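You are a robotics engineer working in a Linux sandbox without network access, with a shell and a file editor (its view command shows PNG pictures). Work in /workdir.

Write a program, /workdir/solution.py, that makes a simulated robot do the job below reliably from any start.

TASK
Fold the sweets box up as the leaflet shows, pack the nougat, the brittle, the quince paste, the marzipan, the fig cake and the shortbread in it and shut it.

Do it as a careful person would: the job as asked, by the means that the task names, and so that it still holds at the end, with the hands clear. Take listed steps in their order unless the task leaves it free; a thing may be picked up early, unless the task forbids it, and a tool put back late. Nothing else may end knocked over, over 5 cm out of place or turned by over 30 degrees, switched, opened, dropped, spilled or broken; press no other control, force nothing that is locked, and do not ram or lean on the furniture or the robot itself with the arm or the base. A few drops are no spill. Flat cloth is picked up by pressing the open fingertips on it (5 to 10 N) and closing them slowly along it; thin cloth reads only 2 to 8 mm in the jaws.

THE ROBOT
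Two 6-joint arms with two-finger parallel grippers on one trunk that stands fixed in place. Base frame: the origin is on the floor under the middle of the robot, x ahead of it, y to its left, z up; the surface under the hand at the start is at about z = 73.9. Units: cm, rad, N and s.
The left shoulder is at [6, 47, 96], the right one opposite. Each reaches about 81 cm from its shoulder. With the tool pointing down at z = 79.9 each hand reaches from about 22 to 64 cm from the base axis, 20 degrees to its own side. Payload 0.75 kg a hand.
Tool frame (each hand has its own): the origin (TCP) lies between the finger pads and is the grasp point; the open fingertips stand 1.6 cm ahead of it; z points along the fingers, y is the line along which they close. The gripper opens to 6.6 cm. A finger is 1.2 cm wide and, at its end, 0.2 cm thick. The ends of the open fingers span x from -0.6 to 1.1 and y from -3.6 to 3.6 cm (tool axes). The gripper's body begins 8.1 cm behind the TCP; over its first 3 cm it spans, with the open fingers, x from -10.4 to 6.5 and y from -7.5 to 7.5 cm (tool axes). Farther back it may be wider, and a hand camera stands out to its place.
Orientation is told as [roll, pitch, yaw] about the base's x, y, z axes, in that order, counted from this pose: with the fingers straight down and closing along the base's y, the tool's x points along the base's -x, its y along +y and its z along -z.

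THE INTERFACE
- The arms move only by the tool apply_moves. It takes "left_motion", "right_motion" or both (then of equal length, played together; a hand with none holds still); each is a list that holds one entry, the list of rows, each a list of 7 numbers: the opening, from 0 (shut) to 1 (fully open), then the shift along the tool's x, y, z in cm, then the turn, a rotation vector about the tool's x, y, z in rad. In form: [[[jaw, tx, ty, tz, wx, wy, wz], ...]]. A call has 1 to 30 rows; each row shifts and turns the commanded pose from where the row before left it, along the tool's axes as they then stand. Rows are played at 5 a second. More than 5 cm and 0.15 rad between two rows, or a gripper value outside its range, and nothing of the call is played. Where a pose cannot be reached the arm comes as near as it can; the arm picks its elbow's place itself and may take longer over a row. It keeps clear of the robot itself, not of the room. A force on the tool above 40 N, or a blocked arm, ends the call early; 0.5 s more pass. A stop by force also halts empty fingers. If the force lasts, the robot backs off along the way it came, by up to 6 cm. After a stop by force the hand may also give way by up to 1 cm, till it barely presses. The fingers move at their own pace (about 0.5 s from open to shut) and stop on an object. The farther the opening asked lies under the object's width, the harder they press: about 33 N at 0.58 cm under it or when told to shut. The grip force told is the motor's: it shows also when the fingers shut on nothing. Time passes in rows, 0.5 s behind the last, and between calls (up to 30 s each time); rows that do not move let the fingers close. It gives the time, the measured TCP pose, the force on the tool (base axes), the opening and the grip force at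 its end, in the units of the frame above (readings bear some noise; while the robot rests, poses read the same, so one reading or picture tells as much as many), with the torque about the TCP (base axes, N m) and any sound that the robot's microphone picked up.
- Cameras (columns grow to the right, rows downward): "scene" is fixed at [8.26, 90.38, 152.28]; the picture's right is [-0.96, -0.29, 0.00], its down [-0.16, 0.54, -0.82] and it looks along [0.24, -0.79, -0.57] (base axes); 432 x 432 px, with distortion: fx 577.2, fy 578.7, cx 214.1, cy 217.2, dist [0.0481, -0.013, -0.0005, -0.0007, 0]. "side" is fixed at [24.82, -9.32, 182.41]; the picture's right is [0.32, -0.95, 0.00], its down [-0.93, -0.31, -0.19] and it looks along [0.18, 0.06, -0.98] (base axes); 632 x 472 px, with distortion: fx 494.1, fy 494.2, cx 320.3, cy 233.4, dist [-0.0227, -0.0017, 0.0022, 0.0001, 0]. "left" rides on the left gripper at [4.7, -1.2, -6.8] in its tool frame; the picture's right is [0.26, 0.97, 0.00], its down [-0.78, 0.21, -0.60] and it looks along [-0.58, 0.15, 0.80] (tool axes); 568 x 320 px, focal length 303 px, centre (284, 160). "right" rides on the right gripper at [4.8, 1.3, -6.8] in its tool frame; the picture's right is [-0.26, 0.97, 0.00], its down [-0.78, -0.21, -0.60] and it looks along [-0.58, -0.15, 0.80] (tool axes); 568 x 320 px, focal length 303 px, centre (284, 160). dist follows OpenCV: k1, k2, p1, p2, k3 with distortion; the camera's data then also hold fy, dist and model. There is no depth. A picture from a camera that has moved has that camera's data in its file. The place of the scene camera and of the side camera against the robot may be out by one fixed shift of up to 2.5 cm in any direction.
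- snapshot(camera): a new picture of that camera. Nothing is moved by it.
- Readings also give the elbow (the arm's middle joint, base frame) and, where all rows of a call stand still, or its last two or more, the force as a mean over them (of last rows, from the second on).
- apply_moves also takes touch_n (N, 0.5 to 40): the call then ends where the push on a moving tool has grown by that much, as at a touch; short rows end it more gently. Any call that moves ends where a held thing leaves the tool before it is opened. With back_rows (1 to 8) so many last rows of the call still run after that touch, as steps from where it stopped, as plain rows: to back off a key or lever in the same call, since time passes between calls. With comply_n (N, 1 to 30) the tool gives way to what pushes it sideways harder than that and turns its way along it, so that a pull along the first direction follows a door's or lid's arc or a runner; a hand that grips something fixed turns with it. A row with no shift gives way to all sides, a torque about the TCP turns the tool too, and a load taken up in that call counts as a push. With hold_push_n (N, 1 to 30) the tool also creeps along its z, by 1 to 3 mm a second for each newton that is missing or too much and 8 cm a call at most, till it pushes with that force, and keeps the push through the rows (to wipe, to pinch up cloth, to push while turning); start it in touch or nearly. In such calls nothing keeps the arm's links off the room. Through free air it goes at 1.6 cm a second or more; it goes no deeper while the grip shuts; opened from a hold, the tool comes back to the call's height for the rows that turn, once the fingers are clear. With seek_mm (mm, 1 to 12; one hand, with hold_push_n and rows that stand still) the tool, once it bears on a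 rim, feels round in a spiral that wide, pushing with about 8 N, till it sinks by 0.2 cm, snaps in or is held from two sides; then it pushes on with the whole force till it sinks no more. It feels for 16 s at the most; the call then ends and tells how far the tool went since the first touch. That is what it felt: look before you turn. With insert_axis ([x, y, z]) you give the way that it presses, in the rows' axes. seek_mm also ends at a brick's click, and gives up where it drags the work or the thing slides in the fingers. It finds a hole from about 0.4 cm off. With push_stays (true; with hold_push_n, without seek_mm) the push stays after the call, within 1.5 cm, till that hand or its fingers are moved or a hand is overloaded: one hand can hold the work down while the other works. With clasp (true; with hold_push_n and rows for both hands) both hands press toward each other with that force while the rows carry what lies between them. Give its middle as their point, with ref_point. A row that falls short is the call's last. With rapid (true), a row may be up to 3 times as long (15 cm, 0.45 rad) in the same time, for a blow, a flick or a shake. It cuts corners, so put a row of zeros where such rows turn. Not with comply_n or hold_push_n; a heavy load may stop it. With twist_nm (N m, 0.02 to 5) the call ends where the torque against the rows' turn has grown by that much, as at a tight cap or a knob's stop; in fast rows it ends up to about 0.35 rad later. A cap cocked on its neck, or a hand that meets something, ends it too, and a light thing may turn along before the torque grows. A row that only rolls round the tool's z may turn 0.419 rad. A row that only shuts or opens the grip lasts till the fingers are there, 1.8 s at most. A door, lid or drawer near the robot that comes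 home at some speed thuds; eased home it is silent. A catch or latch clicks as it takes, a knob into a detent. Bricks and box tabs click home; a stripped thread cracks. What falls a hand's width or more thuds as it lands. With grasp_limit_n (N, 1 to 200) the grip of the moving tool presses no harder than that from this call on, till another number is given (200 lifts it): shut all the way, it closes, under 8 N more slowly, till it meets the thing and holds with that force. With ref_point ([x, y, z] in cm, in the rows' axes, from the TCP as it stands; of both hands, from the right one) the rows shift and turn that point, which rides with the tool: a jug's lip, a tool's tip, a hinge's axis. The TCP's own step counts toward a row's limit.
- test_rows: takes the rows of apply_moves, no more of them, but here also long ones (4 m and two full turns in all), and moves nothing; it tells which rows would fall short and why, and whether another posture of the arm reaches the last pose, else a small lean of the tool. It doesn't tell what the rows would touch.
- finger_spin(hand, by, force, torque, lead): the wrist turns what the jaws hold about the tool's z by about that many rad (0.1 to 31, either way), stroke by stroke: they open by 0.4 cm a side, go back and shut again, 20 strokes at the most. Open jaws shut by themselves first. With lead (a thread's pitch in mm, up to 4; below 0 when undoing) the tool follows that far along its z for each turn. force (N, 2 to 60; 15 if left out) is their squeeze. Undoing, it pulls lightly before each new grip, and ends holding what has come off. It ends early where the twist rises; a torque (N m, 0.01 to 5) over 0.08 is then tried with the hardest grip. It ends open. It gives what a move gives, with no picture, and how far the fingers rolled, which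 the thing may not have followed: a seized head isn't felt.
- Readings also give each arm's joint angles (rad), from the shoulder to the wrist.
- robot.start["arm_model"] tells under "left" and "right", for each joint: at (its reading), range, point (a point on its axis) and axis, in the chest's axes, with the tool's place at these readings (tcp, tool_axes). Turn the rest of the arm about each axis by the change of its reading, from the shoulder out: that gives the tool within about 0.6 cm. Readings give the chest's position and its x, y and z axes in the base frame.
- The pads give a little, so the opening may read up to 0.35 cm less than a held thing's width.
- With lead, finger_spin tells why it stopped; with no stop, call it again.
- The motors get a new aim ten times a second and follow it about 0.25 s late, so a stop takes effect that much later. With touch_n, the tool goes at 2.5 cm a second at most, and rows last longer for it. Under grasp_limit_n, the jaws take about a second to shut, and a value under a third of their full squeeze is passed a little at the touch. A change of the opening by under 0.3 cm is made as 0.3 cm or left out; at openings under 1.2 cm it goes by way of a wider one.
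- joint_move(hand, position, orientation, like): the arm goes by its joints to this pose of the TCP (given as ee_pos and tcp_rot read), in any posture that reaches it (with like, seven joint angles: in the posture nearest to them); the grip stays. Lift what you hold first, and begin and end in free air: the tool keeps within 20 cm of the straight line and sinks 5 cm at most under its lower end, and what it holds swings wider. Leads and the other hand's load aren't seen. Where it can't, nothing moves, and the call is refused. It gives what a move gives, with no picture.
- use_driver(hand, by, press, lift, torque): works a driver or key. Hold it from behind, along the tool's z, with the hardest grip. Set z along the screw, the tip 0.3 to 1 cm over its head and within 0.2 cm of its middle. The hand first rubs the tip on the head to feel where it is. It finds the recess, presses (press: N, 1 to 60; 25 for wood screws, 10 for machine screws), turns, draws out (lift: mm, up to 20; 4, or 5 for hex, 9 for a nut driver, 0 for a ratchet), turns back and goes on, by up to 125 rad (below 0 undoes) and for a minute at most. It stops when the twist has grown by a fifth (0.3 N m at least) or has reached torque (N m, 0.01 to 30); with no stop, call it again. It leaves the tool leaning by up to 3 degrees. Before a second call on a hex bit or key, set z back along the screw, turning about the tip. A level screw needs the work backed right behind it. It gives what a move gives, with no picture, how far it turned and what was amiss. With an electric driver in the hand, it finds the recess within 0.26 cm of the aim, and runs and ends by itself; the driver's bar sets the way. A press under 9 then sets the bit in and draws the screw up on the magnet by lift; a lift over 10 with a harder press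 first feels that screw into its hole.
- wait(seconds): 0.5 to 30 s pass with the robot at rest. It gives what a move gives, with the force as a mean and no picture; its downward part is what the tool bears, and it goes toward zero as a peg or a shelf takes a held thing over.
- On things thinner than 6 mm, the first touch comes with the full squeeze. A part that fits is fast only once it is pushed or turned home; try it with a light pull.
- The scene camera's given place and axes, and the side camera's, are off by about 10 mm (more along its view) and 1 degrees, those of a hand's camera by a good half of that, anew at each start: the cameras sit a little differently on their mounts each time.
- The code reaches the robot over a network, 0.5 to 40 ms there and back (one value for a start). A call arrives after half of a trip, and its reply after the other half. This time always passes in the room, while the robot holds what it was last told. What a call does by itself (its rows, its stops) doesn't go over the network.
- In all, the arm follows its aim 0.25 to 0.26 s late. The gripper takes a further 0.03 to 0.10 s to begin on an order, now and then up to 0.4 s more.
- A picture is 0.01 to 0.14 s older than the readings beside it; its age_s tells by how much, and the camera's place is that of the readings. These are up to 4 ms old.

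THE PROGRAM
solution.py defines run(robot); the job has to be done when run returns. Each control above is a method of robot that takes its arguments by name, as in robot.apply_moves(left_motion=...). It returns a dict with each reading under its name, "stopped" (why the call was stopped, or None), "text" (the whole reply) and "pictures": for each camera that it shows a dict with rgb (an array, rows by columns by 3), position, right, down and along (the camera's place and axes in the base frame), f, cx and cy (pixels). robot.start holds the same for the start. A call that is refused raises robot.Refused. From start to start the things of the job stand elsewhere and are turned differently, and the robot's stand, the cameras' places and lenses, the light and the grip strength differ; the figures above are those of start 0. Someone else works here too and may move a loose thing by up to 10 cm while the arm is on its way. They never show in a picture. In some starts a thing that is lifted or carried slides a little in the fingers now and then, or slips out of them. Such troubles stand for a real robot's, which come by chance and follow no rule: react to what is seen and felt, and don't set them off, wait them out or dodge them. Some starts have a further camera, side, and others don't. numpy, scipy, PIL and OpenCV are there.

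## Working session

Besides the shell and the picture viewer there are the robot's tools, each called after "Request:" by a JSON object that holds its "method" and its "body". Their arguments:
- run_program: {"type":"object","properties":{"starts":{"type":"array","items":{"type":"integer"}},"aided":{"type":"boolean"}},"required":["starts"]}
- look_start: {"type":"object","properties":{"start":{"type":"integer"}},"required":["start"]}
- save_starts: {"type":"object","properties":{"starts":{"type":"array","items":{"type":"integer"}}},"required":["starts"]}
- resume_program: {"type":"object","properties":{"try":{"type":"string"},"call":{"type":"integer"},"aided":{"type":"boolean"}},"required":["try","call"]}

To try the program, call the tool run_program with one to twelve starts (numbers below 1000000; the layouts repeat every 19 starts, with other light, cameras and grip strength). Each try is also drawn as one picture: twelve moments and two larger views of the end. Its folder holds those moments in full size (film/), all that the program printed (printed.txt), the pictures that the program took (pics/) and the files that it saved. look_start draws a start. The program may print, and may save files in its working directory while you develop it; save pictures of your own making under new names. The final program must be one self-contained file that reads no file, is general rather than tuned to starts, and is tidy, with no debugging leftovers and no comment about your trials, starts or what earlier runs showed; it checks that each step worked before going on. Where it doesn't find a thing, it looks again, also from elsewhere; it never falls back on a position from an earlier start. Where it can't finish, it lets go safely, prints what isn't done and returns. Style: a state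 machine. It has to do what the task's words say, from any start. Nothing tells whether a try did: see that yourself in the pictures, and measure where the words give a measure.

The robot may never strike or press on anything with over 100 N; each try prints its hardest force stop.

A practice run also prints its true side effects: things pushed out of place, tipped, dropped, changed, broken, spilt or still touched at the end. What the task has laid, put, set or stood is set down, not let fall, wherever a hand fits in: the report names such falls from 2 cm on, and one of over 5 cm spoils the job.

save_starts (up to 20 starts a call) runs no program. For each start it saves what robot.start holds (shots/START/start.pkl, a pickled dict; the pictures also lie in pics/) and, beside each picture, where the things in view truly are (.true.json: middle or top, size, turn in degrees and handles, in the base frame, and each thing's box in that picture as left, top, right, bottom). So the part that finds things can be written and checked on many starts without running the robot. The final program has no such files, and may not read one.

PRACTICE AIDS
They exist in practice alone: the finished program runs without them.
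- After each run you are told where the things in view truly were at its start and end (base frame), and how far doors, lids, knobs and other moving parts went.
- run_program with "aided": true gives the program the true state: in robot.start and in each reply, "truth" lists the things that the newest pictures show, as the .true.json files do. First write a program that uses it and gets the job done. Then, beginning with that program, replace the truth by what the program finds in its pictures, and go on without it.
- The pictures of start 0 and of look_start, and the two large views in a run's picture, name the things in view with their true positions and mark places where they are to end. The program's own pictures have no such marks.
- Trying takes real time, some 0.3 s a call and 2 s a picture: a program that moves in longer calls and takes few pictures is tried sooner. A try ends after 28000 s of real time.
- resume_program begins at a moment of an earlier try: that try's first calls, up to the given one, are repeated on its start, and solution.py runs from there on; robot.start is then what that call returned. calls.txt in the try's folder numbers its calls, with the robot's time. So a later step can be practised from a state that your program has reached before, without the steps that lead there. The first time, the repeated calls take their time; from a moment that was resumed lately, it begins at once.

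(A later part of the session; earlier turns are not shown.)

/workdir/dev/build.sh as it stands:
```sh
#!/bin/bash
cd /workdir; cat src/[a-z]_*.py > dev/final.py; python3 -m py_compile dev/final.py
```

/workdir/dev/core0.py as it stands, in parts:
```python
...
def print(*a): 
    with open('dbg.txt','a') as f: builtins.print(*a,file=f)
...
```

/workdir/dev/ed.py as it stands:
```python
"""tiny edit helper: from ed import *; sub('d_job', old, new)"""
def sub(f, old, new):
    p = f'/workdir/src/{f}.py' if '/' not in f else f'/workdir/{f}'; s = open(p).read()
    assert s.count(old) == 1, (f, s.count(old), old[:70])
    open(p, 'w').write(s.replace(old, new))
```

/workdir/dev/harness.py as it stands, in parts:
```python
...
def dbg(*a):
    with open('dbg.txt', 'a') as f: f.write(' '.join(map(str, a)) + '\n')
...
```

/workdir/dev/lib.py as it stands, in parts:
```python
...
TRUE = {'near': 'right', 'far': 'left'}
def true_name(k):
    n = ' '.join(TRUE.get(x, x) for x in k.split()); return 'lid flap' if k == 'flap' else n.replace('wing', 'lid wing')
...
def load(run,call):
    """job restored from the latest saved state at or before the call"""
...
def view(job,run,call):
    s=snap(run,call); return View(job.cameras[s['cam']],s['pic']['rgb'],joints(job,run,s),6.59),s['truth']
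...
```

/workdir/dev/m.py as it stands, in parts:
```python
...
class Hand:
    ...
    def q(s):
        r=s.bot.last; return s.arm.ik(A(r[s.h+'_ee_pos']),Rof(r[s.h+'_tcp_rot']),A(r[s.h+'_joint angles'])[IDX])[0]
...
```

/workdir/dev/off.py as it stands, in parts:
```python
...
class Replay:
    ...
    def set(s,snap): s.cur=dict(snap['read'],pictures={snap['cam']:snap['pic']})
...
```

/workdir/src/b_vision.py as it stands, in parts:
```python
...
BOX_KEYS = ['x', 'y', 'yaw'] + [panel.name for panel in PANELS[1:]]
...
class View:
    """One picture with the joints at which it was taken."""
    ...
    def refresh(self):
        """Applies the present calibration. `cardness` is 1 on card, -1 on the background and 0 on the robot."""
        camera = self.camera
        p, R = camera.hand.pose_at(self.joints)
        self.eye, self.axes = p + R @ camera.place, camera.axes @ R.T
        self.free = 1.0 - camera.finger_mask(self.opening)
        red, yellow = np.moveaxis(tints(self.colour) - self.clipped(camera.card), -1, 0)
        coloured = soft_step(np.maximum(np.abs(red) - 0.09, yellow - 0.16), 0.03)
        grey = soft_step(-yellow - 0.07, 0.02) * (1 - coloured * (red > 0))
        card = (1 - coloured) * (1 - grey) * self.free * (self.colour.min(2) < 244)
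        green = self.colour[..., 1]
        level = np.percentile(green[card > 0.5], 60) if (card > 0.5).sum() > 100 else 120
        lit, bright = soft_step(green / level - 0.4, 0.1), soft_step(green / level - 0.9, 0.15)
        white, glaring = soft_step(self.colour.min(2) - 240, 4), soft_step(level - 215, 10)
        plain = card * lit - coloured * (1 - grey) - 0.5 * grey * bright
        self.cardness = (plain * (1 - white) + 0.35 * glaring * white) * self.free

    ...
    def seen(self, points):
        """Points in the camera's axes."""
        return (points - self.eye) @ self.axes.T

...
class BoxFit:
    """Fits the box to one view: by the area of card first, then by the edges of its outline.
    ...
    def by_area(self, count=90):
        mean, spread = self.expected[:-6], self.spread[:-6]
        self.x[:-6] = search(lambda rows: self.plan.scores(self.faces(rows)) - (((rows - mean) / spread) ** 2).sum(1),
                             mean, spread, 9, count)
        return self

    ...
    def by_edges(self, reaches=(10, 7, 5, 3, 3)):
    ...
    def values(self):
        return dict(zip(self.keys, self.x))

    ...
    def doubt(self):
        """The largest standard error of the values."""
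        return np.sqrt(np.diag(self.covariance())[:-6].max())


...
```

View /workdir/view/a.png

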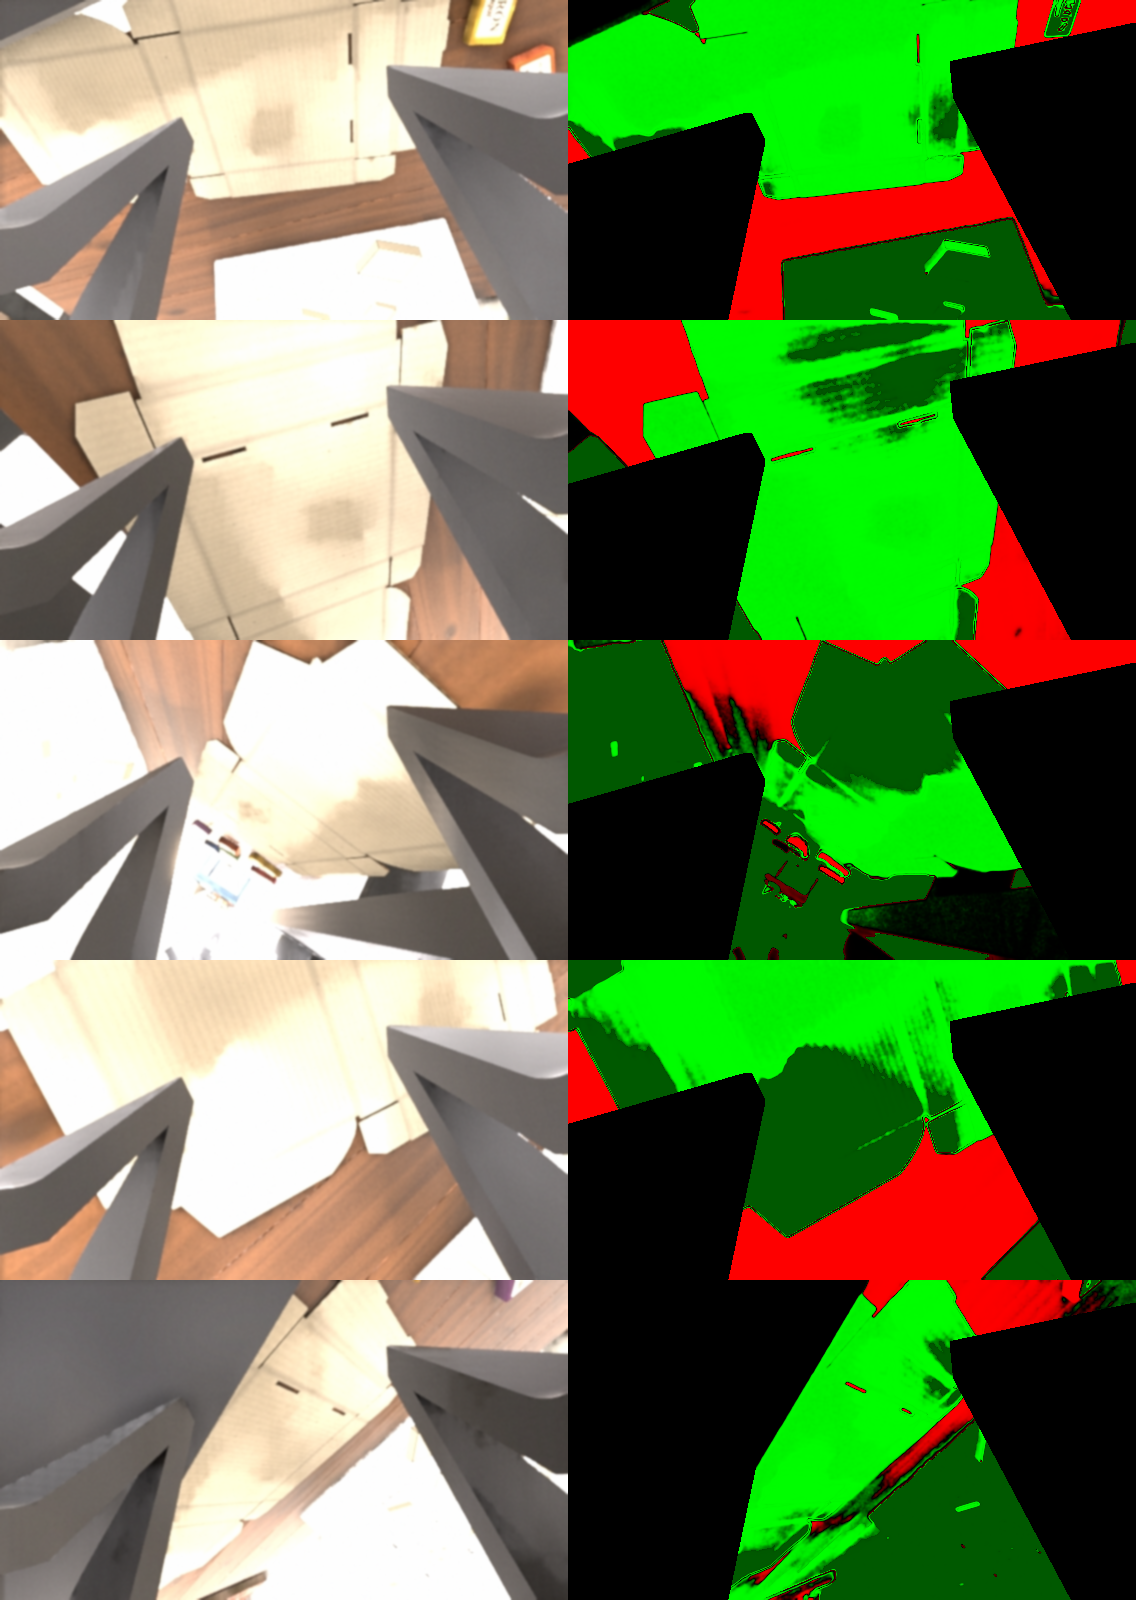

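```bash
cd /workdir/dev; python3 - <<'E'
from ed import *
sub('b_vision','0.35 * glaring * white','0.22 * glaring * white')
E
./build.sh; time OMP_NUM_THREADS=1 OPENBLAS_NUM_THREADS=1 python3 t2.py
cat > t3.py <<'E'
from lib import *
import re,before_113 as B
from multiprocessing import Pool
SH={''.join(w[0] for w in k.split()):k for k in BOX_KEYS[3:]}; SH['fw']='front wall'; SH['f']='flap'
def do(run):
    out=[]; seen=set(); rng=np.random.default_rng(0)
    L=open(f'/workdir/runs/{run}/dbg.txt').read().splitlines(); state=''
    for l in L:
        if l.startswith('==='): state=l
        m=re.match(r'\s+fit (\d+) q(\S+) n\d+ d\S+ (.*) \| TRUE',l)
        if not m or m.group(1) in seen or 'survey' in state or 'shut' in state or 'check' in state: continue
        n=int(m.group(1)); seen.add(m.group(1)); job=load(run,n); nxt=load(run,n+0)
        v,T=view(job,run,n); b=T.get('sweets box')
        if not b or b.get('tilt',0)>3: continue
        kv=[x.split('=') for x in m.group(3).split()]; box=job.box
        box.update(x=float(kv[0][1])+.4,y=float(kv[1][1])-.4,yaw=float(kv[2][1])+1)
        for k in BOX_KEYS[3:]:
            if true_name(k) in T: box[k]=T[true_name(k)]['now']
        sp=dict(x=.8,y=.8,yaw=2.5)
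        for k,val in kv[3:]:
            k='far wing' if k=='fw' and 'wing' in state else SH[k]; sp[k]=12
        r=[]
        for M in (B,F):
            M.View.refresh(v); f=BoxFit(v,box,sp).by_area(70).by_edges(); val=f.values()
            r.append([f.quality,f.doubt(),val['x']-b['centre'][0],val['y']-b['centre'][1],val['yaw']-(b['yaw']%360-180),max([abs(val[k]-box[k]) for k in list(sp)[3:]]+[0])])
        out.append(r)
        if abs(r[0][0]-r[1][0])>.12 or abs(r[0][5]-r[1][5])>4: print(run,n,np.array(r[0]),np.array(r[1]),flush=True)
    o=np.array(out); return run,len(o),o.mean(0),o.std(0)
if __name__=='__main__':
    cv2.setNumThreads(1)
    with Pool(2) as p:
        for r,n,m,s in p.imap(do,['112_start1019','112_start1007','112_start1014','112_start1016','100_start12']): print(r,n,'mean',m[0],m[1],'std',s[0],s[1],flush=True)
E
time OMP_NUM_THREADS=1 OPENBLAS_NUM_THREADS=1 python3 t3.py
```

```text
100_start0 0 [6, 6] of 12 first [-3.3  1.6 -4. ] err [-0.1  -0.39 -0.6 ] R[ 1.8  0.2 -0.1 -5.8  0.8 -0.2] card [0.07 0.18] L[ 1.2  0.5 -0.8 -2.2 -0.3  2.2]
100_start12 0 [5, 6] of 11 first [ 1.5 -0.5  6. ] err [ 0.36 -0.14 -0.13] R[-1.2  0.2 -0.2  2.5 -0.5  4.3] card [0.04 0.16] L[ 0.5  0.1 -0.3 -0.7 -1.4 -3.6]
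100_start16 0 [5, 6] of 11 first [ 3.2 -2.6  3.3] err [ 0.36 -0.04  0.17] R[-1.5 -0.1 -0.1  3.5  0.1 -1.6] card [0.08 0.17] L[-0.3 -0.5  0.5  0.7 -0.7  0.6]
100_start5 0 [6, 6] of 12 first [1.6 2.4 1.3] err [ 0.08 -0.49 -0.39] R[-0.9  0.4 -0.8  0.5  2.1  2.9] card [0.09 0.19] L[-0.3  0.1 -0.3  1.9 -1.1  1.3]
112_start1007 0 [5, 6] of 12 first [-3.4  2.5 -4.3] err [-0.01 -0.46 -0.63] R[ 1.6  0.1 -0.1 -5.7  0.9 -0.4] card [0.08 0.2 ] L[ 1.1  0.5 -0.9 -2.1 -0.3  1.7]
112_start1014 0 [5, 5] of 11 first [1.7 0.4 0.1] err [ 0.03 -0.07 -0.86] R[-0.6  0.2 -0.3  1.1  0.7 -0.2] card [0.13 0.2 ] L[ 0.6  0.6 -0.2 -2.8  0.2 -1.8]
112_start1016 0 [5, 5] of 11 first [ 0.9 -0.4  4.1] err [ 0.21  0.01 -0.4 ] R[-0.8 -0.3  0.2  1.6  0.1  2. ] card [0.05 0.17] L[ 0.8  0.6 -0.5 -3.3  0.  -2.1]
112_start1019 0 [4, 6] of 11 first [ 2.2 -0.3  5.1] err [ 0.51 -0.17 -0.17] R[-1.4  0.2 -0.4  2.5 -0.4  3.6] card [0.11 0.18] L[ 0.4  0.1 -0.3 -0.7 -1.4 -3.1]
112_start1019 31 [5, 6] of 11 first [ 2.3 -0.1  5.1] err [ 0.48 -0.1  -0.19] R[-1.3  0.2 -0.3  2.5 -0.4  3.6] card [0.11 0.18] L[ 0.4 -0.  -0.  -0.7 -1.4 -3.2]
112_start1019 62 [4, 5] of 10 first [ 2.2 -0.2  4.7] err [ 0.58 -0.16 -0.03] R[-1.6  0.  -0.2  2.5 -0.5  3.3] card [0.11 0.18] L[ 0.3  0.2 -0.3 -0.5 -1.3 -3.2]
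112_start1019 91 [4, 6] of 11 first [ 2.3 -0.3  5.1] err [ 0.47 -0.12 -0.19] R[-1.3  0.4 -0.6  2.4 -0.2  3.8] card [0.11 0.18] L[ 0.4  0.  -0.1 -0.6 -1.5 -3.2]
112_start1019 266 [ 0.77 12.    0.25  0.19 -0.07  0.  ] [ 0.9  12.    0.28  0.19  0.42  0.  ]
112_start1019 268 [0.99 1.73 0.28 0.04 0.34 0.51] [ 0.98  1.12  0.38 -0.01  0.43  5.32]
112_start1019 282 [ 0.98 12.    0.25  0.06 -0.31  8.42] [ 1.    2.94  0.33  0.01 -0.23 32.19]
112_start1019 362 [ 0.8  12.    0.22 -1.    0.75  0.  ] [ 0.96  6.45  0.31 -0.11 -0.91  3.56]
112_start1019 407 [ 0.72  1.98  0.73 -0.12 -0.33 20.92] [ 0.8   1.62  0.66 -0.09 -0.59  6.66]
112_start1019 521 [ 0.79 12.    0.28  0.15 -0.59 14.74] [ 0.82 11.98  0.22 -0.02 -0.05 26.29]
112_start1019 523 [ 0.68 12.    0.15 -0.33 -0.02  9.83] [ 0.78  3.05  0.12 -0.1  -0.09 28.49]
112_start1019 527 [ 0.97 12.    0.19 -0.19  0.05  0.21] [ 0.97  5.52  0.27 -0.07  0.17  4.66]
112_start1019 592 [ 0.82  2.05  0.31  0.04 -0.87  0.85] [ 0.81  1.47  0.2   0.07 -0.47  6.  ]
112_start1019 51 mean [ 0.86  4.62  0.25  0.01 -0.43  3.07] [ 0.89  3.54  0.26  0.06 -0.31  4.42] std [0.08 4.65 0.11 0.22 0.45 5.42] [0.07 4.16 0.12 0.14 0.43 7.71]
112_start1007 44 mean [ 0.86  2.95 -0.28 -0.26 -0.38  1.02] [ 0.86  2.95 -0.28 -0.26 -0.38  1.02] std [0.07 4.12 0.15 0.13 0.42 1.47] [0.07 4.12 0.15 0.13 0.42 1.47]
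112_start1014 29 mean [ 0.92  3.48 -0.12  0.16 -0.19  1.47] [ 0.92  3.48 -0.12  0.16 -0.19  1.47] std [0.06 4.26 0.12 0.12 0.3  1.95] [0.06 4.26 0.12 0.12 0.3  1.95]
112_start1016 46 mean [ 0.9   3.14 -0.07  0.22 -0.14  1.08] [ 0.9   3.14 -0.07  0.21 -0.14  1.09] std [0.06 4.26 0.14 0.07 0.46 1.49] [0.06 4.26 0.14 0.07 0.46 1.5 ]
100_start12 26 mean [ 0.95  4.54  0.27  0.08 -0.3   1.04] [ 0.95  4.54  0.27  0.08 -0.3   1.04] std [0.04 4.85 0.15 0.07 0.4  1.61] [0.04 4.85 0.15 0.07 0.4  1.61]
real	0m19.813s
user	0m38.026s
sys	0m0.774s

real	0m27.851s
user	0m51.128s
sys	0m0.933s
```

```bash
cd /workdir; grep -n "fit \(268\|282\|521\|523\|525\|527\|592\) " runs/112_start1019/dbg.txt | cut -c1-200; grep -n "===" runs/112_start1019/dbg.txt | sed -n '11,14p;24,27p' | cut -c1-60
```

```text
242:   fit 268 q0.97 n155 d2.0 x=35.8 y=-26.1 y=15.2 fbe=45.7 | TRUE [35.5, -26.2] 15.0 t0 ns=79 nfe=82 nbe=92 ffe=1
257:   fit 282 q1.00 n96 d6.9 x=35.9 y=-26.1 y=15.6 fs=71.1 fbe=-1.6 | TRUE [35.6, -26.2] 16.0 t0 ns=79 nfe=82 nbe=92 fs=79 ffe=-1
517:   fit 521 q0.78 n174 d20.0 x=32.6 y=-14.5 y=13.2 bw=16.7 l=1.9 fw=64.0 | TRUE [32.3, -14.7] 14.0 t0 fw=89 wt=92 iw=87 ns=90 nfe=90 fs=89 ffe=90 fbe=92
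519:   fit 523 q0.83 n161 d20.0 x=32.4 y=-14.8 y=13.9 bw=26.8 l=-8.2 fw=64.0 | TRUE [32.3, -14.7] 14.0 t0 fw=89 wt=92 iw=87 ns=90 nfe=90 fs=89 ffe=90 fbe=92
521:   fit 525 q0.80 n97 d4.8 x=32.4 y=-15.0 y=13.8 bw=30.1 l=-13.6 fw=51.3 | TRUE [32.3, -14.7] 14.0 t0 fw=89 wt=92 iw=87 ns=90 nfe=90 fs=89 ffe=90 fbe=92
523:   fit 527 q0.98 n94 d20.0 x=32.5 y=-14.9 y=14.0 bw=29.6 l=-13.7 fw=51.3 | TRUE [32.3, -14.7] 14.0 t0 fw=89 wt=92 iw=87 ns=90 nfe=90 fs=89 ffe=90 fbe=92
593:   fit 592 q0.84 n185 d2.0 x=32.3 y=-14.8 y=11.1 bw=8.7 l=18.2 | TRUE [32.0, -14.9] 12.0 t0 fw=89 wt=92 iw=87 ns=90 nfe=90 fs=89 ffe=90 fbe=92
201:=== ('raise_ear', 'far') call 227 sim 309 real 610 at 22
243:=== ('fold_side', 'far') call 268 sim 360 real 744 at 22
260:=== ('turn_ear', 'far', 'back') call 284 sim 392 real 83
276:=== ('turn_ear', 'far', 'front') call 299 sim 419 real 9
485:=== ('raise_lid', 'flat') call 490 sim 685 real 1552 at 
505:=== ('lift_wing', 'far wing') call 509 sim 714 real 1630
524:=== ('lift_wing', 'near wing') call 527 sim 744 real 172
537:=== ('press', 'flap') call 539 sim 767 real 1793 at 22:5
```

```bash
cd /workdir; for r in 1014 1019; do echo "#### $r"; awk "/'roll_in'/{f=1} /'bring', 'lid'/{f=0} f" runs/112_start$r/dbg.txt | awk '/seat_tabs/{g=1} /===/{g=0; print} g' | grep -v "trim\|after " | sed 's/peek [0-9]* [a-z]* //; s/ns=.*ffe=[0-9]*//; s/_run_code.//; s/stopped in row.*tool/STOP/' | cut -c1-150 | head -90; done
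```

```text
#### 1014
=== ('roll_in',) call 287 sim 453 real 1041 at 22:46:15 pics 39
312 487s roll_in.seat_tabs l[-4.7  9.8  0.9]e[-0.2 -0.1 -0.1] F[ 0 -2  2] j1.36 g5.2 
313 489s roll_in.seat_tabs r[ 3.9 -2.8  8.4]e[-0.1 -0.3 -0.2] F[ 0  0 -4] j0.0 g25.6 
314 492s roll_in.seat_tabs r[7.3 7.5 9. ]e[ 0.1 -0.4 -0.3] F[-5 -2  1] j0.0 g26.0 
315 494s roll_in.seat_tabs r[ 7.2 10.7  6.6]e[-0.1 -0.3 -0.4] F[-5 -3  3] j0.0 g25.9 
   [34.4, -13.9] 1.0 t0 fw=90 wt=60 iw=120  fw:90.5 wt:59.5 iw:120.0
319 497s g.press r[ 7.3 10.8  5.4]e[ 0.1 -0.1  0. ] F[ 1  2 14] j0.0 g26.1 
320 498s g.bear r[ 7.3 10.8  5.3]e[ 0.1 -0.1 -0. ] F[-1  3 28] j0.0 g25.9 
   [34.4, -13.9] 1.0 t0 fw=90 wt=60 iw=119  fw:90.5 wt:60.5 iw:119.0
322 500s roll_in.seat_tabs r[ 7.3 10.8  5.3]e[ 0.1 -0.1 -0. ] F[-1  2 26] j0.0 g25.1 
323 501s g.bear r[ 7.3 10.8  5.3]e[ 0.  -0.2 -0.1] F[ 4  8 27] j0.0 g25.6 
   [34.4, -13.9] 1.0 t0 fw=90 wt=62 iw=117  fw:90.5 wt:62.4 iw:117.2
325 502s roll_in.seat_tabs r[ 7.3 10.8  5.3]e[ 0.  -0.2 -0.1] F[ 4  8 27] j0.0 g25.5 
326 504s roll_in.seat_tabs r[ 7.  10.6  6.7]e[-0.3 -0.1 -0.4] F[ 8  5 -5] j0.0 g25.4 
   [34.4, -13.9] 1.0 t0 fw=90 wt=64 iw=115  fw:90.3 wt:64.5 iw:115.3
329 507s g.press r[ 7.3 10.6  5.4]e[ 0.1 -0.1 -0. ] F[ 0  1 13] j0.0 g25.9 
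330 508s g.bear r[ 7.3 10.6  5.3]e[ 0.1 -0.1 -0. ] F[-2  6 25] j0.0 g25.7 
   [34.4, -13.9] 1.0 t0 fw=90 wt=64 iw=115  fbe=91 fw:90.5 wt:64.5 iw:115.3
332 509s roll_in.seat_tabs r[ 7.3 10.5  5.3]e[ 0.1 -0.1 -0. ] F[ 0  6 25] j0.0 g25.3 
333 510s g.bear r[ 7.3 10.5  5.3]e[ 0.1 -0.1 -0.1] F[ 3 10 28] j0.0 g25.4 
   [34.4, -13.9] 1.0 t0 fw=90 wt=67 iw=113  fbe=91 fw:90.5 wt:67.1 iw:112.8
335 512s roll_in.seat_tabs r[ 7.3 10.5  5.2]e[ 0.  -0.1 -0.1] F[-1  7 29] j0.0 g25.3 
336 514s roll_in.release l[-4.3 10.2 11.2]e[ 0.2  0.3 -0.8] F[ 1 -2 -3] j6.6 g0.0 
337 515s roll_in l[-4.3 15.1 11.7]e[ 0.2  0.2 -0.3] F[ 4 -7 -1] j0.0 g25.9 
338 517s jump.swing l[-2.7  8.7 10.6] F[ 3 -4 -3] j0.0 g25.5 
339 518s hover.hover l[-2.8  8.9  7.4]e[ 0.1  0.3 -0. ] F[-2  4  3] j0.0 g25.6 
   [34.4, -13.9] 1.0 t0 fw=91 wt=69 iw=109  fbe=91 fw:90.6 wt:68.8 iw:109.1
343 522s g.press l[-3.   8.5  5.3]e[-0.1 -0.1 -0.1] F[-4 10 22] j0.0 g25.8 
   [34.4, -13.9] 1.0 t0 fw=91 wt=69 iw=109  fbe=91 fw:90.7 wt:69.2 iw:108.7
345 523s roll_in.press_home l[-3.   8.5  5.3]e[-0.1 -0.1 -0.1] F[-5  9 22] j0.0 g25.4 
346 524s g.bear l[-3.   8.5  5.3]e[-0.1 -0.1 -0.1] F[-4  9 29] j0.0 g25.4 
347 525s g.bear l[-3.1  8.5  5.3]e[-0.1 -0.1 -0.1] F[-1  4 30] j0.0 g25.4 
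348 526s g.bear l[-3.1  8.5  5.3]e[-0.1 -0.1 -0.1] F[ 0  1 32] j0.0 g25.3 
   [34.4, -13.9] 1.0 t0 fw=91 wt=69 iw=108  fbe=91 fw:90.6 wt:69.4 iw:108.4
350 528s roll_in.press_home l[-3.1  8.5  5.3]e[-0.1 -0.1 -0.1] F[ 0  0 29] j0.0 g25.2 
351 529s roll_in.press_home l[-3.2 12.4 10.1]e[-0.2 -0.2 -0.3] F[ 1 -4 -4] j0.0 g25.9 
352 531s roll_in l[-2.9 24.3 16.7]e[-0.1 -0.3  0.3] F[ 2 -4 -3] j0.0 g25.6 
353 532s roll_in r[ 7.5 11.   5.8]e[0.3 0.3 0.5] F[-2 -1  2] j0.0 g25.3 
354 534s roll_in.release r[9.9 6.8 7.5]e[ 0.3 -0.1 -0.1] F[ 2  2 -4] j0.6 g0.1 
355 535s picture.rise r[ 9.7  6.7 22.8]e[ 0.  -0.2 -0.1] F[ 0  1 -3] j6.6 g0.1 
356 537s jump.swing r[-9.5 11.  23.5] F[4 7 0] j6.6 g0.0 
   fit 357 q0.61 n152 d1.3 x=34.6 y=-14.4 y=-1.7 fw=48.9 | TRUE [34.6, -14.4] -1.0 t0 fw=51 wt=37 iw=72 
   fit 357 q0.61 n151 d1.3 x=34.7 y=-14.4 y=-1.8 fw=48.4 | TRUE [34.6, -14.4] -1.0 t0 fw=51 wt=37 iw=72 
358 539s jump.swing r[-13.4   3.6  23.7] F[3 6 1] j6.6 g0.0 
   fit 359 q0.62 n140 d1.5 x=34.5 y=-14.3 y=-1.5 fw=42.7 | TRUE [34.6, -14.4] -1.0 t0 fw=51 wt=37 iw=72 bw=23 
   fit 359 q0.62 n139 d1.6 x=34.5 y=-14.4 y=-1.5 fw=41.9 | TRUE [34.6, -14.4] -1.0 t0 fw=51 wt=37 iw=72 bw=23 
!!! roll_in: the front has sprung open
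360 541s jump.swing r[ -1.1 -34.   24.6] F[5 0 1] j6.6 g0.2 
361 543s let_go.release l[-4.4 27.3 18.9]e[-0.1 -0.3  0.3] F[ 2 -3 -1] j0.0 g25.7 
362 544s let_go.rise l[-4.5 27.5 20.3]e[-0.2 -0.1  0.3] F[ 1  0 -3] j0.0 g25.2 
363 546s jump.swing l[-1.5 49.6 20.2] F[-1 -1 -3] j0.0 g25.7 
=== ('roll_in',) call 363 sim 546 real 1291 at 22:50:25 pics 51
385 577s roll_in.seat_tabs l[-5.2  9.8  0.6]e[-0.7 -0.1 -0.4] F[-1 -1  4] j0.88 g8.9 
386 579s roll_in.seat_tabs r[ 3.9 -2.5  8.4]e[-0.1 -0.  -0.2] F[ 0  0 -3] j0.0 g24.6 
387 582s roll_in.seat_tabs r[7.2 7.7 9.1]e[-0.1 -0.3 -0.2] F[-5 -3  3] j0.0 g23.9 
388 584s roll_in.seat_tabs r[ 6.9 10.8  6.8]e[-0.3 -0.2 -0.2] F[-5 -4  2] j0.0 g23.8 
   [34.6, -14.4] -1.0 t0 fw=90 wt=61 iw=119  fw:90.5 wt:60.7 iw:118.8
392 588s g.press r[ 7.4 10.9  5.4]e[ 0.2 -0.   0. ] F[-1  2 17] j0.0 g23.8 
393 589s g.bear r[ 7.4 10.9  5.3]e[ 0.2 -0.1 -0.1] F[ 1  4 22] j0.0 g24.0 
   [34.7, -14.4] -1.0 t0 fw=90 wt=64 iw=115  fw:90.5 wt:64.5 iw:115.2
395 590s roll_in.seat_tabs r[ 7.4 10.9  5.3]e[ 0.1 -0.1 -0.1] F[ 1  6 22] j0.0 g24.1 
396 591s g.bear r[ 7.4 10.8  5.2]e[ 0.1 -0.1 -0.2] F[ 3 10 28] j0.0 g23.4 
   [34.7, -14.4] -1.0 t0 fw=90 wt=72 iw=108  fw:90.5 wt:72.0 iw:108.1
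398 593s roll_in.seat_tabs r[ 7.4 10.8  5.1]e[ 0.1 -0.2 -0.2] F[ 3 11 28] j0.0 g24.5 
399 594s roll_in.seat_tabs r[ 7.3 10.6  6.6]e[ 0.  -0.  -0.5] F[ 7  5 -4] j0.0 g24.2 
   [34.7, -14.4] -1.0 t0 fw=90 wt=79 iw=102  fw:89.7 wt:78.8 iw:101.5
403 598s g.press r[ 7.4 10.4  5.2]e[ 0.1 -0.3 -0.1] F[-1  1 13] j0.0 g24.3 
404 599s g.bear r[ 7.3 10.3  5.2]e[ 0.1 -0.4 -0.1] F[ 3  9 22] j0.0 g23.8 
   [34.6, -14.4] -1.0 t0 fw=90 wt=78 iw=103  fbe=91 fw:90.5 wt:77.7 iw:102.6
406 600s roll_in.seat_tabs r[ 7.3 10.3  5.2]e[ 0.1 -0.4 -0.1] F[ 2  8 21] j0.0 g23.6 
407 601s g.bear r[ 7.3 10.2  5.2]e[ 0.  -0.4 -0.2] F[ 0  8 31] j0.0 g25.1  heard: click, click
   [34.6, -14.4] -2.0 t0 fw=90 wt=79 iw=101  fbe=91 fw:90.5 wt:79.4 iw:101.0
409 603s roll_in.seat_tabs r[ 7.3 10.2  5.2]e[ 0.  -0.5 -0.2] F[ 1  8 32] j0.0 g25.2 
410 605s roll_in.release l[-4.6 10.3 10.9]e[-0.1  0.4 -1.1] F[ 1 -1 -3] j6.58 g0.1 
411 606s roll_in l[-4.5 15.1 11.3]e[ 0.   0.1 -0.7] F[ 4 -8 -1] j0.0 g25.5 
412 608s jump.swing l[-2.9  8.8 10.3] F[ 3 -5 -4] j0.0 g25.8 
413 610s hover.hover l[-2.9  8.8  7. ]e[ 0.1  0.2 -0.4] F[-2  4  2] j0.0 g26.3 
   [34.6, -14.5] -2.0 t0 fw=91 wt=80 iw=99  fbe=91 fw:90.6 wt:79.7 iw:99.4
417 613s g.press l[-3.   8.7  5.2]e[-0.1  0.1 -0.2] F[-3  2 15] j0.0 g25.6 
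418 614s g.bear l[-3.   8.7  5.2]e[-0.1  0.1 -0.2] F[ 0 -2 22] j0.0 g25.1 
419 615s g.bear l[-3.   8.7  5.1]e[-0.1  0.1 -0.2] F[ 1 -3 24] j0.0 g25.8 
   [34.6, -14.5] -2.0 t0 fw=91 wt=88 iw=92  fbe=91 fw:90.6 wt:88.0 iw:92.5
421 616s roll_in.press_home l[-3.   8.7  5.1]e[-0.1  0.1 -0.2] F[ 2 -5 23] j0.0 g25.5 
422 617s g.bear l[-3.1  8.7  5.1]e[-0.1  0.1 -0.3] F[  6 -11  28] j0.0 g25.5 
423 618s g.bear l[-3.1  8.7  5.1]e[-0.1  0.1 -0.3] F[  6 -12  31] j0.0 g25.2 
   [34.6, -14.5] -2.0 t0 fw=90 wt=92 iw=89  fbe=91 fw:90.5 wt:92.0 iw:88.6
425 619s roll_in.press_home l[-3.1  8.7  5. ]e[-0.1  0.1 -0.3] F[  6 -13  28] j0.0 g25.6 
426 621s roll_in.press_home l[-3.  12.6 10.4]e[-0.1 -0.  -0. ] F[ 3 -4 -5] j0.0 g25.9 
427 623s roll_in l[-3.3 24.4 16.7]e[-0.  -0.2  0.4] F[ 2 -4 -2] j0.0 g25.9 
428 624s roll_in r[ 7.6 10.6  5.8]e[ 0.4 -0.1  0.5] F[-5 -3  2] j0.0 g24.5 
#### 1019
=== ('roll_in',) call 407 sim 585 real 1282 at 22:50:13 pics 83
431 617s roll_in.seat_tabs l[-5.1  9.7  0.5]e[-0.6 -0.2 -0.5] F[-3  4  0] j1.25 g5.4 
432 618s roll_in.seat_tabs r[ 4.  -2.6  8.3]e[-0.  -0.1 -0.2] F[ 1  1 -3] j0.0 g26.0 
433 622s roll_in.seat_tabs r[7.2 7.8 9.1]e[-0.1 -0.2 -0.3] F[-5 -3  2] j0.0 g25.9 
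434 624s roll_in.seat_tabs r[ 7.2 10.9  6.9]e[-0.1 -0.1 -0.2] F[-4 -3  2] j0.0 g26.2 
   [33.4, -13.7] -1.0 t0 fw=90 wt=59 iw=120  fw:90.5 wt:59.4 iw:119.9
438 627s g.press r[ 7.4 11.   5.6]e[0.1 0.  0.3] F[ 3  4 16] j0.0 g25.3 
439 628s g.bear r[ 7.3 11.   5.5]e[ 0.1 -0.   0.2] F[ 4  8 23] j0.0 g25.5 
   [33.6, -13.6] -1.0 t0 fw=90 wt=64 iw=115  fw:90.5 wt:64.4 iw:115.3
441 630s roll_in.seat_tabs r[ 7.3 10.9  5.5]e[ 0.1 -0.   0.2] F[ 1  6 23] j0.0 g24.9 
442 631s g.bear r[ 7.3 10.9  5.4]e[ 0.  -0.1  0.1] F[ 3 10 30] j0.0 g25.1 
   [33.6, -13.6] -1.0 t0 fw=90 wt=75 iw=106  fw:90.5 wt:74.6 iw:105.6
444 632s roll_in.seat_tabs r[ 7.3 10.8  5.4]e[ 0.  -0.1  0. ] F[ 4 10 29] j0.0 g25.8  heard: click, click
445 634s roll_in.seat_tabs r[ 6.9 10.4  6.3]e[-0.4 -0.3 -0.7] F[ 6  5 -4] j0.0 g25.5 
   [33.5, -13.7] -1.0 t0 fw=90 wt=80 iw=101  fw:89.8 wt:79.7 iw:100.7
449 637s g.press r[ 7.5 10.6  5.4]e[ 0.2 -0.1  0.1] F[-3  0 15] j0.0 g25.1 
450 638s g.bear r[ 7.4 10.5  5.4]e[ 0.2 -0.1  0. ] F[ 0  5 23] j0.0 g25.5 
   [33.5, -13.7] -1.0 t0 fw=90 wt=80 iw=101  fbe=92 fw:90.5 wt:79.7 iw:100.7
452 639s roll_in.seat_tabs r[ 7.4 10.5  5.4]e[ 0.2 -0.1  0. ] F[-1  6 23] j0.0 g24.7 
453 640s g.bear r[ 7.4 10.5  5.4]e[ 0.2 -0.1  0. ] F[ 5 11 27] j0.0 g25.6 
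   [33.5, -13.7] -1.0 t0 fw=90 wt=80 iw=101  fw:90.5 wt:79.7 iw:100.7
455 642s roll_in.seat_tabs r[ 7.4 10.5  5.4]e[ 0.1 -0.2  0. ] F[ 6 10 27] j0.0 g25.2 
456 644s roll_in.release l[-4.7  9.9 11.2]e[-0.2  0.1 -0.8] F[ 2 -6 -2] j6.59 g0.1 
457 645s roll_in l[-4.5 14.8 11.5]e[ 0.  -0.  -0.5] F[ 5 -8 -1] j0.0 g25.3 
458 648s jump.swing l[-2.9  8.7 10.5] F[ 3 -5 -4] j0.0 g25.6 
459 649s hover.hover l[-3.   8.7  7.1]e[-0.   0.1 -0.3] F[-2  4  3] j0.0 g25.9 
   [33.5, -13.7] -1.0 t0 fw=91 wt=80 iw=99  fbe=92 fw:90.6 wt:79.9 iw:99.2
463 652s g.press l[-3.1  8.8  5.2]e[-0.2  0.2 -0.2] F[ 0  0 16] j0.0 g25.7 
464 653s g.bear l[-3.1  8.8  5.2]e[-0.1  0.2 -0.2] F[ 1 -3 21] j0.0 g25.6 
465 654s g.bear l[-3.1  8.8  5.2]e[-0.2  0.2 -0.2] F[ 2 -5 23] j0.0 g25.3 
466 655s g.bear l[-3.1  8.8  5.1]e[-0.2  0.2 -0.3] F[ 4 -8 24] j0.0 g25.2 
   [33.5, -13.7] -1.0 t0 fw=90 wt=89 iw=92  fbe=92 fw:90.4 wt:88.7 iw:91.8
468 656s roll_in.press_home l[-3.1  8.8  5.1]e[-0.2  0.2 -0.3] F[ 4 -8 22] j0.0 g25.6 
469 657s g.bear l[-3.1  8.9  5.1]e[-0.2  0.2 -0.3] F[  7 -12  30] j0.0 g25.3 
   [33.5, -13.7] -1.0 t0 fw=90 wt=91 iw=89  fbe=92 fw:90.2 wt:91.2 iw:89.4
471 658s roll_in.press_home l[-3.1  8.9  5.1]e[-0.2  0.2 -0.3] F[  6 -12  29] j0.0 g24.9 
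472 660s roll_in.press_home l[-3.2 12.6 10.4]e[-0.2 -0.   0. ] F[ 3 -4 -4] j0.0 g26.1 
473 662s roll_in l[-3.3 24.5 16.8]e[-0.2 -0.1  0.4] F[ 2 -3 -2] j0.0 g26.0 
474 663s roll_in r[ 7.9 10.9  5.8]e[0.6 0.3 0.4] F[0 1 1] j0.0 g25.9 
475 664s roll_in.release r[10.   6.9  7.5]e[ 0.4  0.  -0.1] F[ 2  0 -3] j0.59 g0.1 
476 666s picture.rise r[ 9.8  6.8 24. ]e[ 0.1 -0.1  0. ] F[ 1  0 -3] j6.55 g0.1 
477 668s jump.swing r[-11.2  12.4  26.2] F[2 6 0] j6.55 g0.1 
   fit 478 q0.81 n185 d0.3 x=33.9 y=-13.9 y=-2.9 fw=83.4 | TRUE [33.5, -13.9] -3.0 t0 fw=89 wt=92 iw=87 
=== ('click',) call 478 sim 668 real 1520 at 22:54:11 pics 94
```

```bash
cd /workdir; awk '$1>=428 && $1<=445' runs/112_start1014/dbg.txt | cut -c1-220; grep -A12 "^428 " runs/112_start1014/dbg.txt | grep fit | head -3| cut -c1-200; for r in 1007 1016; do echo "#### $r"; awk "/'roll_in'/{f=1} /'bring', 'lid'/{f=0} f" runs/112_start$r/dbg.txt | awk '/seat_tabs/{g=1} /press_home/{g=0} /===|!!!/{g=0; print} g' | grep -v "trim\|after " | sed 's/peek [0-9]* [a-z]* //; s/ns=.*ffe=[0-9]*//; s/_run_code.//; s/stopped in row.*tool/STOP/; s/fw:.*//' | cut -c1-120 | sed -n 1,26p; done; awk "/'roll_in'/{f=1} /!!! roll_in/{exit} f" runs/112_start1007/dbg.txt | cut -c1-150 | tail -24
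```

```text
428 624s _run_code.roll_in r[ 7.6 10.6  5.8]e[ 0.4 -0.1  0.5] F[-5 -3  2] j0.0 g24.5 
429 626s roll_in.release r[9.8 6.7 7.5]e[ 0.2 -0.1 -0. ] F[-1  1 -4] j0.6 g0.0 
430 628s picture.rise r[ 9.7  6.6 22.7]e[ 0.  -0.2 -0.2] F[ 1  1 -4] j6.6 g0.1 
431 630s jump.swing r[-9.5 10.8 23.4] F[3 9 2] j6.6 g0.1 
433 632s jump.swing r[-13.4   3.3  23.6] F[3 5 1] j6.6 g0.1 
435 634s jump.swing r[ -0.8 -33.6  24.5] F[5 0 0] j6.6 g0.1 
436 636s let_go.release l[-4.9 27.3 19.2]e[-0.1 -0.2  0.5] F[ 3 -3 -2] j0.0 g25.7 
437 637s let_go.rise l[-5.1 27.5 20.5]e[-0.3 -0.   0.5] F[ 0  0 -3] j0.0 g25.5 
438 639s jump.swing l[-3.7 50.1 20.3] F[ 0  0 -3] j0.0 g25.9 
439 641s jump.swing r[-9.7 10.7 23.6] F[-3 -6 -2] j6.6 g0.0 
441 643s jump.swing r[-13.5   3.4  23.6] F[3 6 0] j6.6 g0.1 
443 645s jump.swing r[-7.3  8.8 23.5] F[-3 -5 -1] j6.6 g0.0 
445 647s jump.swing r[-17.1 -10.2  23.7] F[2 3 2] j6.6 g0.1 
   fit 432 q0.10 n25 d0.8 x=32.2 y=-13.8 y=-4.6 fw=86.3 | TRUE [28.8, -12.2] 9.0 t29 fw=89 wt=89 iw=90 ns=90 nfe=90 nbe=92 fs=90 ffe=90
   fit 432 q0.10 n23 d1.0 x=31.5 y=-13.7 y=-2.4 fw=86.2 | TRUE [28.8, -12.2] 9.0 t29 fw=89 wt=89 iw=90 ns=90 nfe=90 nbe=92 fs=90 ffe=90
   fit 434 q0.08 n17 d1.4 x=33.4 y=-13.0 y=-7.3 fw=91.2 | TRUE [28.8, -12.2] 9.0 t29 fw=89 wt=89 iw=90 ns=90 nfe=90 nbe=92 fs=90 ffe=90
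#### 1007
=== ('roll_in',) call 278 sim 434 real 993 at 22:45:27 pics 40
!!! roll_in: the inner wall does not go down
=== ('roll_in',) call 311 sim 481 real 1118 at 22:47:31 pics 40
341 521s roll_in.seat_tabs l[-5.   9.8  0.8]e[-0.5 -0.  -0.2] F[-1  1  2] j1.48 g7.3 
342 523s roll_in.seat_tabs r[ 4.1 -2.6  8.4]e[ 0.1 -0.1 -0.1] F[ 0  0 -4] j0.0 g19.8 
343 526s roll_in.seat_tabs r[7.3 7.7 9.1]e[-0.  -0.3 -0.3] F[-6 -2  3] j0.0 g19.4 
344 528s roll_in.seat_tabs r[ 7.  10.7  6.8]e[-0.2 -0.3 -0.3] F[-6 -4  2] j0.0 g19.2 
   [34.5, -13.0] -1.0 t0 fw=90 wt=59 iw=120  
348 531s g.press r[ 7.4 11.1  5.5]e[0.2 0.1 0.2] F[-1  4 16] j0.0 g19.4 
349 532s g.bear r[ 7.3 11.   5.4]e[0.1 0.1 0.1] F[ 3  9 22] j0.0 g19.1 
   [34.6, -13.0] -1.0 t0 fw=90 wt=61 iw=118  
351 534s roll_in.seat_tabs r[ 7.3 11.   5.4]e[0.1 0.  0.1] F[ 1  7 23] j0.0 g19.1 
352 535s g.bear r[ 7.3 11.   5.3]e[ 0.1 -0.  -0. ] F[ 4 12 29] j0.0 g19.1 
   [34.6, -13.0] -1.0 t0 fw=90 wt=68 iw=112  
354 536s roll_in.seat_tabs r[ 7.3 10.9  5.2]e[ 0.1 -0.  -0.1] F[ 4 11 28] j0.0 g19.5 
355 537s roll_in.seat_tabs r[ 7.3 10.7  6.4]e[ 0.   0.1 -0.6] F[ 7  4 -4] j0.0 g19.5 
   [34.6, -13.0] -1.0 t0 fw=90 wt=74 iw=106  
359 541s g.press r[ 7.3 10.4  5.4]e[ 0.  -0.2  0.1] F[ 1  3 13] j0.0 g19.6 
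360 542s g.bear r[ 7.3 10.4  5.3]e[ 0.  -0.3 -0. ] F[ 2  9 25] j0.0 g19.2 
   [34.6, -13.0] -1.0 t0 fw=90 wt=74 iw=106  
362 543s roll_in.seat_tabs r[ 7.3 10.3  5.3]e[ 0.  -0.3 -0. ] F[ 3  8 24] j0.0 g19.2 
363 544s g.bear r[ 7.3 10.3  5.3]e[ 0.  -0.3 -0.1] F[ 3 10 29] j0.0 g19.7 
   [34.6, -13.0] -1.0 t0 fw=90 wt=79 iw=101  
365 546s roll_in.seat_tabs r[ 7.3 10.3  5.3]e[ 0.  -0.4 -0.1] F[ 3 10 29] j0.0 g19.5  heard: click, click
366 548s roll_in.release l[-4.5  9.9 11.6]e[-0.   0.1 -0.4] F[ 1 -2 -4] j6.6 g0.1 
367 549s roll_in l[-4.3 14.8 11.9]e[ 0.2  0.  -0.1] F[ 4 -7 -1] j0.0 g19.6 
#### 1016
=== ('roll_in',) call 291 sim 452 real 1024 at 22:45:58 pics 42
315 486s roll_in.seat_tabs l[-4.9  9.6  1.1]e[-0.4 -0.3  0.1] F[ 1 -3 -6] j1.41 g4.9 
316 487s roll_in.seat_tabs r[ 4.3 -2.2  9.3]e[0.2 0.2 0.6] F[ 0  0 -4] j0.0 g20.1 
317 491s roll_in.seat_tabs r[7.5 7.9 9.8]e[ 0.2 -0.   0.4] F[-6 -2  1] j0.0 g19.9 
318 492s roll_in.seat_tabs r[ 7.5 11.   7.6]e[0.2 0.  0.5] F[-6 -4  2] j0.0 g19.9 
   [34.2, -13.9] 0.0 t2 fw=90 wt=55 iw=121  
322 496s g.press r[ 7.4 11.   5.7]e[0.2 0.  0.3] F[ 0  2 16] j0.0 g20.1 
323 497s g.bear r[ 7.4 10.9  5.6]e[ 0.1 -0.   0.3] F[ 4  7 24] j0.0 g19.7 
   [34.1, -14.1] 0.0 t2 fw=90 wt=62 iw=118  
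325 498s roll_in.seat_tabs r[ 7.4 10.9  5.6]e[ 0.1 -0.1  0.2] F[ 2  6 24] j0.0 g20.0 
326 499s g.bear r[ 7.4 10.8  5.5]e[ 0.1 -0.1  0.2] F[ 3  8 29] j0.0 g20.4 
   [34.1, -14.1] 0.0 t2 fw=90 wt=71 iw=110  
328 501s roll_in.seat_tabs r[ 7.3 10.8  5.4]e[ 0.1 -0.2  0.1] F[ 0  6 28] j0.0 g19.5 
329 502s roll_in.seat_tabs r[ 7.  10.7  6.5]e[-0.3  0.  -0.5] F[ 6  4 -4] j0.0 g20.2 
   [34.1, -14.1] 0.0 t2 fw=90 wt=76 iw=104  
333 505s g.press r[ 7.4 10.5  5.6]e[ 0.1 -0.2  0.2] F[ 2  3 13] j0.0 g20.4 
334 506s g.bear r[ 7.3 10.4  5.5]e[ 0.1 -0.3  0.1] F[ 3  8 24] j0.0 g20.1 
   [34.0, -14.2] -1.0 t3 fw=90 wt=77 iw=103  
336 508s roll_in.seat_tabs r[ 7.3 10.3  5.5]e[ 0.1 -0.3  0.1] F[ 1  6 25] j0.0 g19.6  heard: click, click
337 509s g.bear r[ 7.3 10.3  5.4]e[ 0.1 -0.3  0.1] F[ 5 11 28] j0.0 g19.7 
   [33.9, -14.2] -1.0 t3 fw=90 wt=79 iw=101  
339 510s roll_in.seat_tabs r[ 7.3 10.3  5.4]e[ 0.1 -0.4  0.1] F[ 4  9 27] j0.0 g20.3 
340 513s roll_in.release l[-4.7  9.8 12.5]e[-0.2 -0.2  0.5] F[ 0 -2 -4] j6.57 g0.0 
341 514s roll_in l[-4.4 14.7 12.7]e[ 0.1 -0.3  0.7] F[ 5 -7 -1] j0.0 g22.2 
342 516s jump.swing l[-2.8  8.7 10.8] F[ 2 -5 -2] j0.0 g22.4 
343 517s hover.hover l[-2.8  8.7  7.4]e[0.1 0.1 0. ] F[-2  3  3] j0.0 g22.3 
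282 440s hover.trim r[-1.9 -2.3  4.6]e[0.1 0.2 0. ] F[0 0 3] j0.0 g18.1 
283 441s hover.trim r[-2.1 -2.6  4.5]e[-0.1 -0.1 -0. ] F[ 2  3 -4] j0.0 g18.3 
284 442s roll_in.hold_floor r[-2.2 -2.7  0.7]e[-0.2 -0.2  0.1] F[-3 -3 18] j0.0 g18.0 
285 443s roll_in.hold_floor r[-2.2 -2.7  0.7]e[-0.2 -0.2  0.1] F[-3 -2 18] j0.0 g18.4 
286 444s jump.swing l[-4.8 13.8 12.1] F[-2  3  0] j6.6 g0.0 
287 445s fork.hover l[-4.8 13.9  4.7]e[-0.3 -0.   0.1] F[-3  3  2] j6.6 g0.1 
288 446s hover.trim l[-4.6 13.8  4.5]e[-0.1 -0.1 -0. ] F[-1  0  1] j6.6 g0.0 
289 447s hover.trim l[-4.3 14.   4.5]e[ 0.2  0.1 -0.1] F[ 4 -4 -3] j6.6 g0.0 
290 452s g.fork l[-4.3  8.8  5.5]e[ 0.2 -0.1  0.5] F[-4  7 13] j3.64 g0.1 
291 454s fork.roll l[-4.3  8.9  5.7]e[0.2 0.1 0.1] F[-3  3 16] j3.68 g1.6 
292 455s fork.roll l[-4.3  9.   5.7]e[0.2 0.2 0.1] F[-4  3 19] j3.68 g1.1 
293 456s fork.roll l[-4.3  9.   5.7]e[0.2 0.2 0.2] F[-4  6 19] j3.64 g0.1 
294 457s fork.roll l[-4.3  8.9  5.6]e[0.2 0.2 0.2] F[-2  3 22] j3.6 g0.1 
295 458s fork.roll l[-4.3  8.9  5.5]e[0.2 0.2 0.2] F[ 0 -2 26] j3.56 g0.1 
296 459s fork.roll l[-4.3  9.   5.4]e[0.2 0.2 0.3] F[-4  5 23] j3.64 g0.2 
297 460s fork.roll l[-4.3  9.   5.4]e[0.2 0.2 0.2] F[-2  3 24] j3.64 g0.1 
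298 461s fork.roll l[-4.3  9.   5.3]e[0.2 0.2 0.2] F[-2  1 25] j3.6 g0.0 
299 462s fork.roll l[-4.3  9.   5.2]e[0.2 0.2 0.2] F[ 0 -1 26] j3.6 g0.0 
300 464s fork.roll l[-4.3  9.   5.1]e[0.2 0.3 0.3] F[ 1 -3 28] j3.6 g0.0 
301 465s fork.roll l[-4.3  9.1  5. ]e[0.2 0.3 0.2] F[-2  3 25] j3.6 g0.2 
302 466s fork.roll l[-4.3  9.1  5. ]e[0.2 0.3 0.3] F[-2  3 26] j3.6 g0.1 
303 467s fork.roll l[-4.3  9.2  4.8]e[0.2 0.3 0.2] F[-2  2 25] j3.6 g0.1 
304 468s fork.roll l[-4.3  9.2  4.7]e[0.2 0.4 0.2] F[ 0 -1 26] j3.56 g0.0 
305 469s fork.roll l[-4.3  9.3  4.6]e[0.2 0.4 0.2] F[ 0  0 25] j3.6 g0.1 
```

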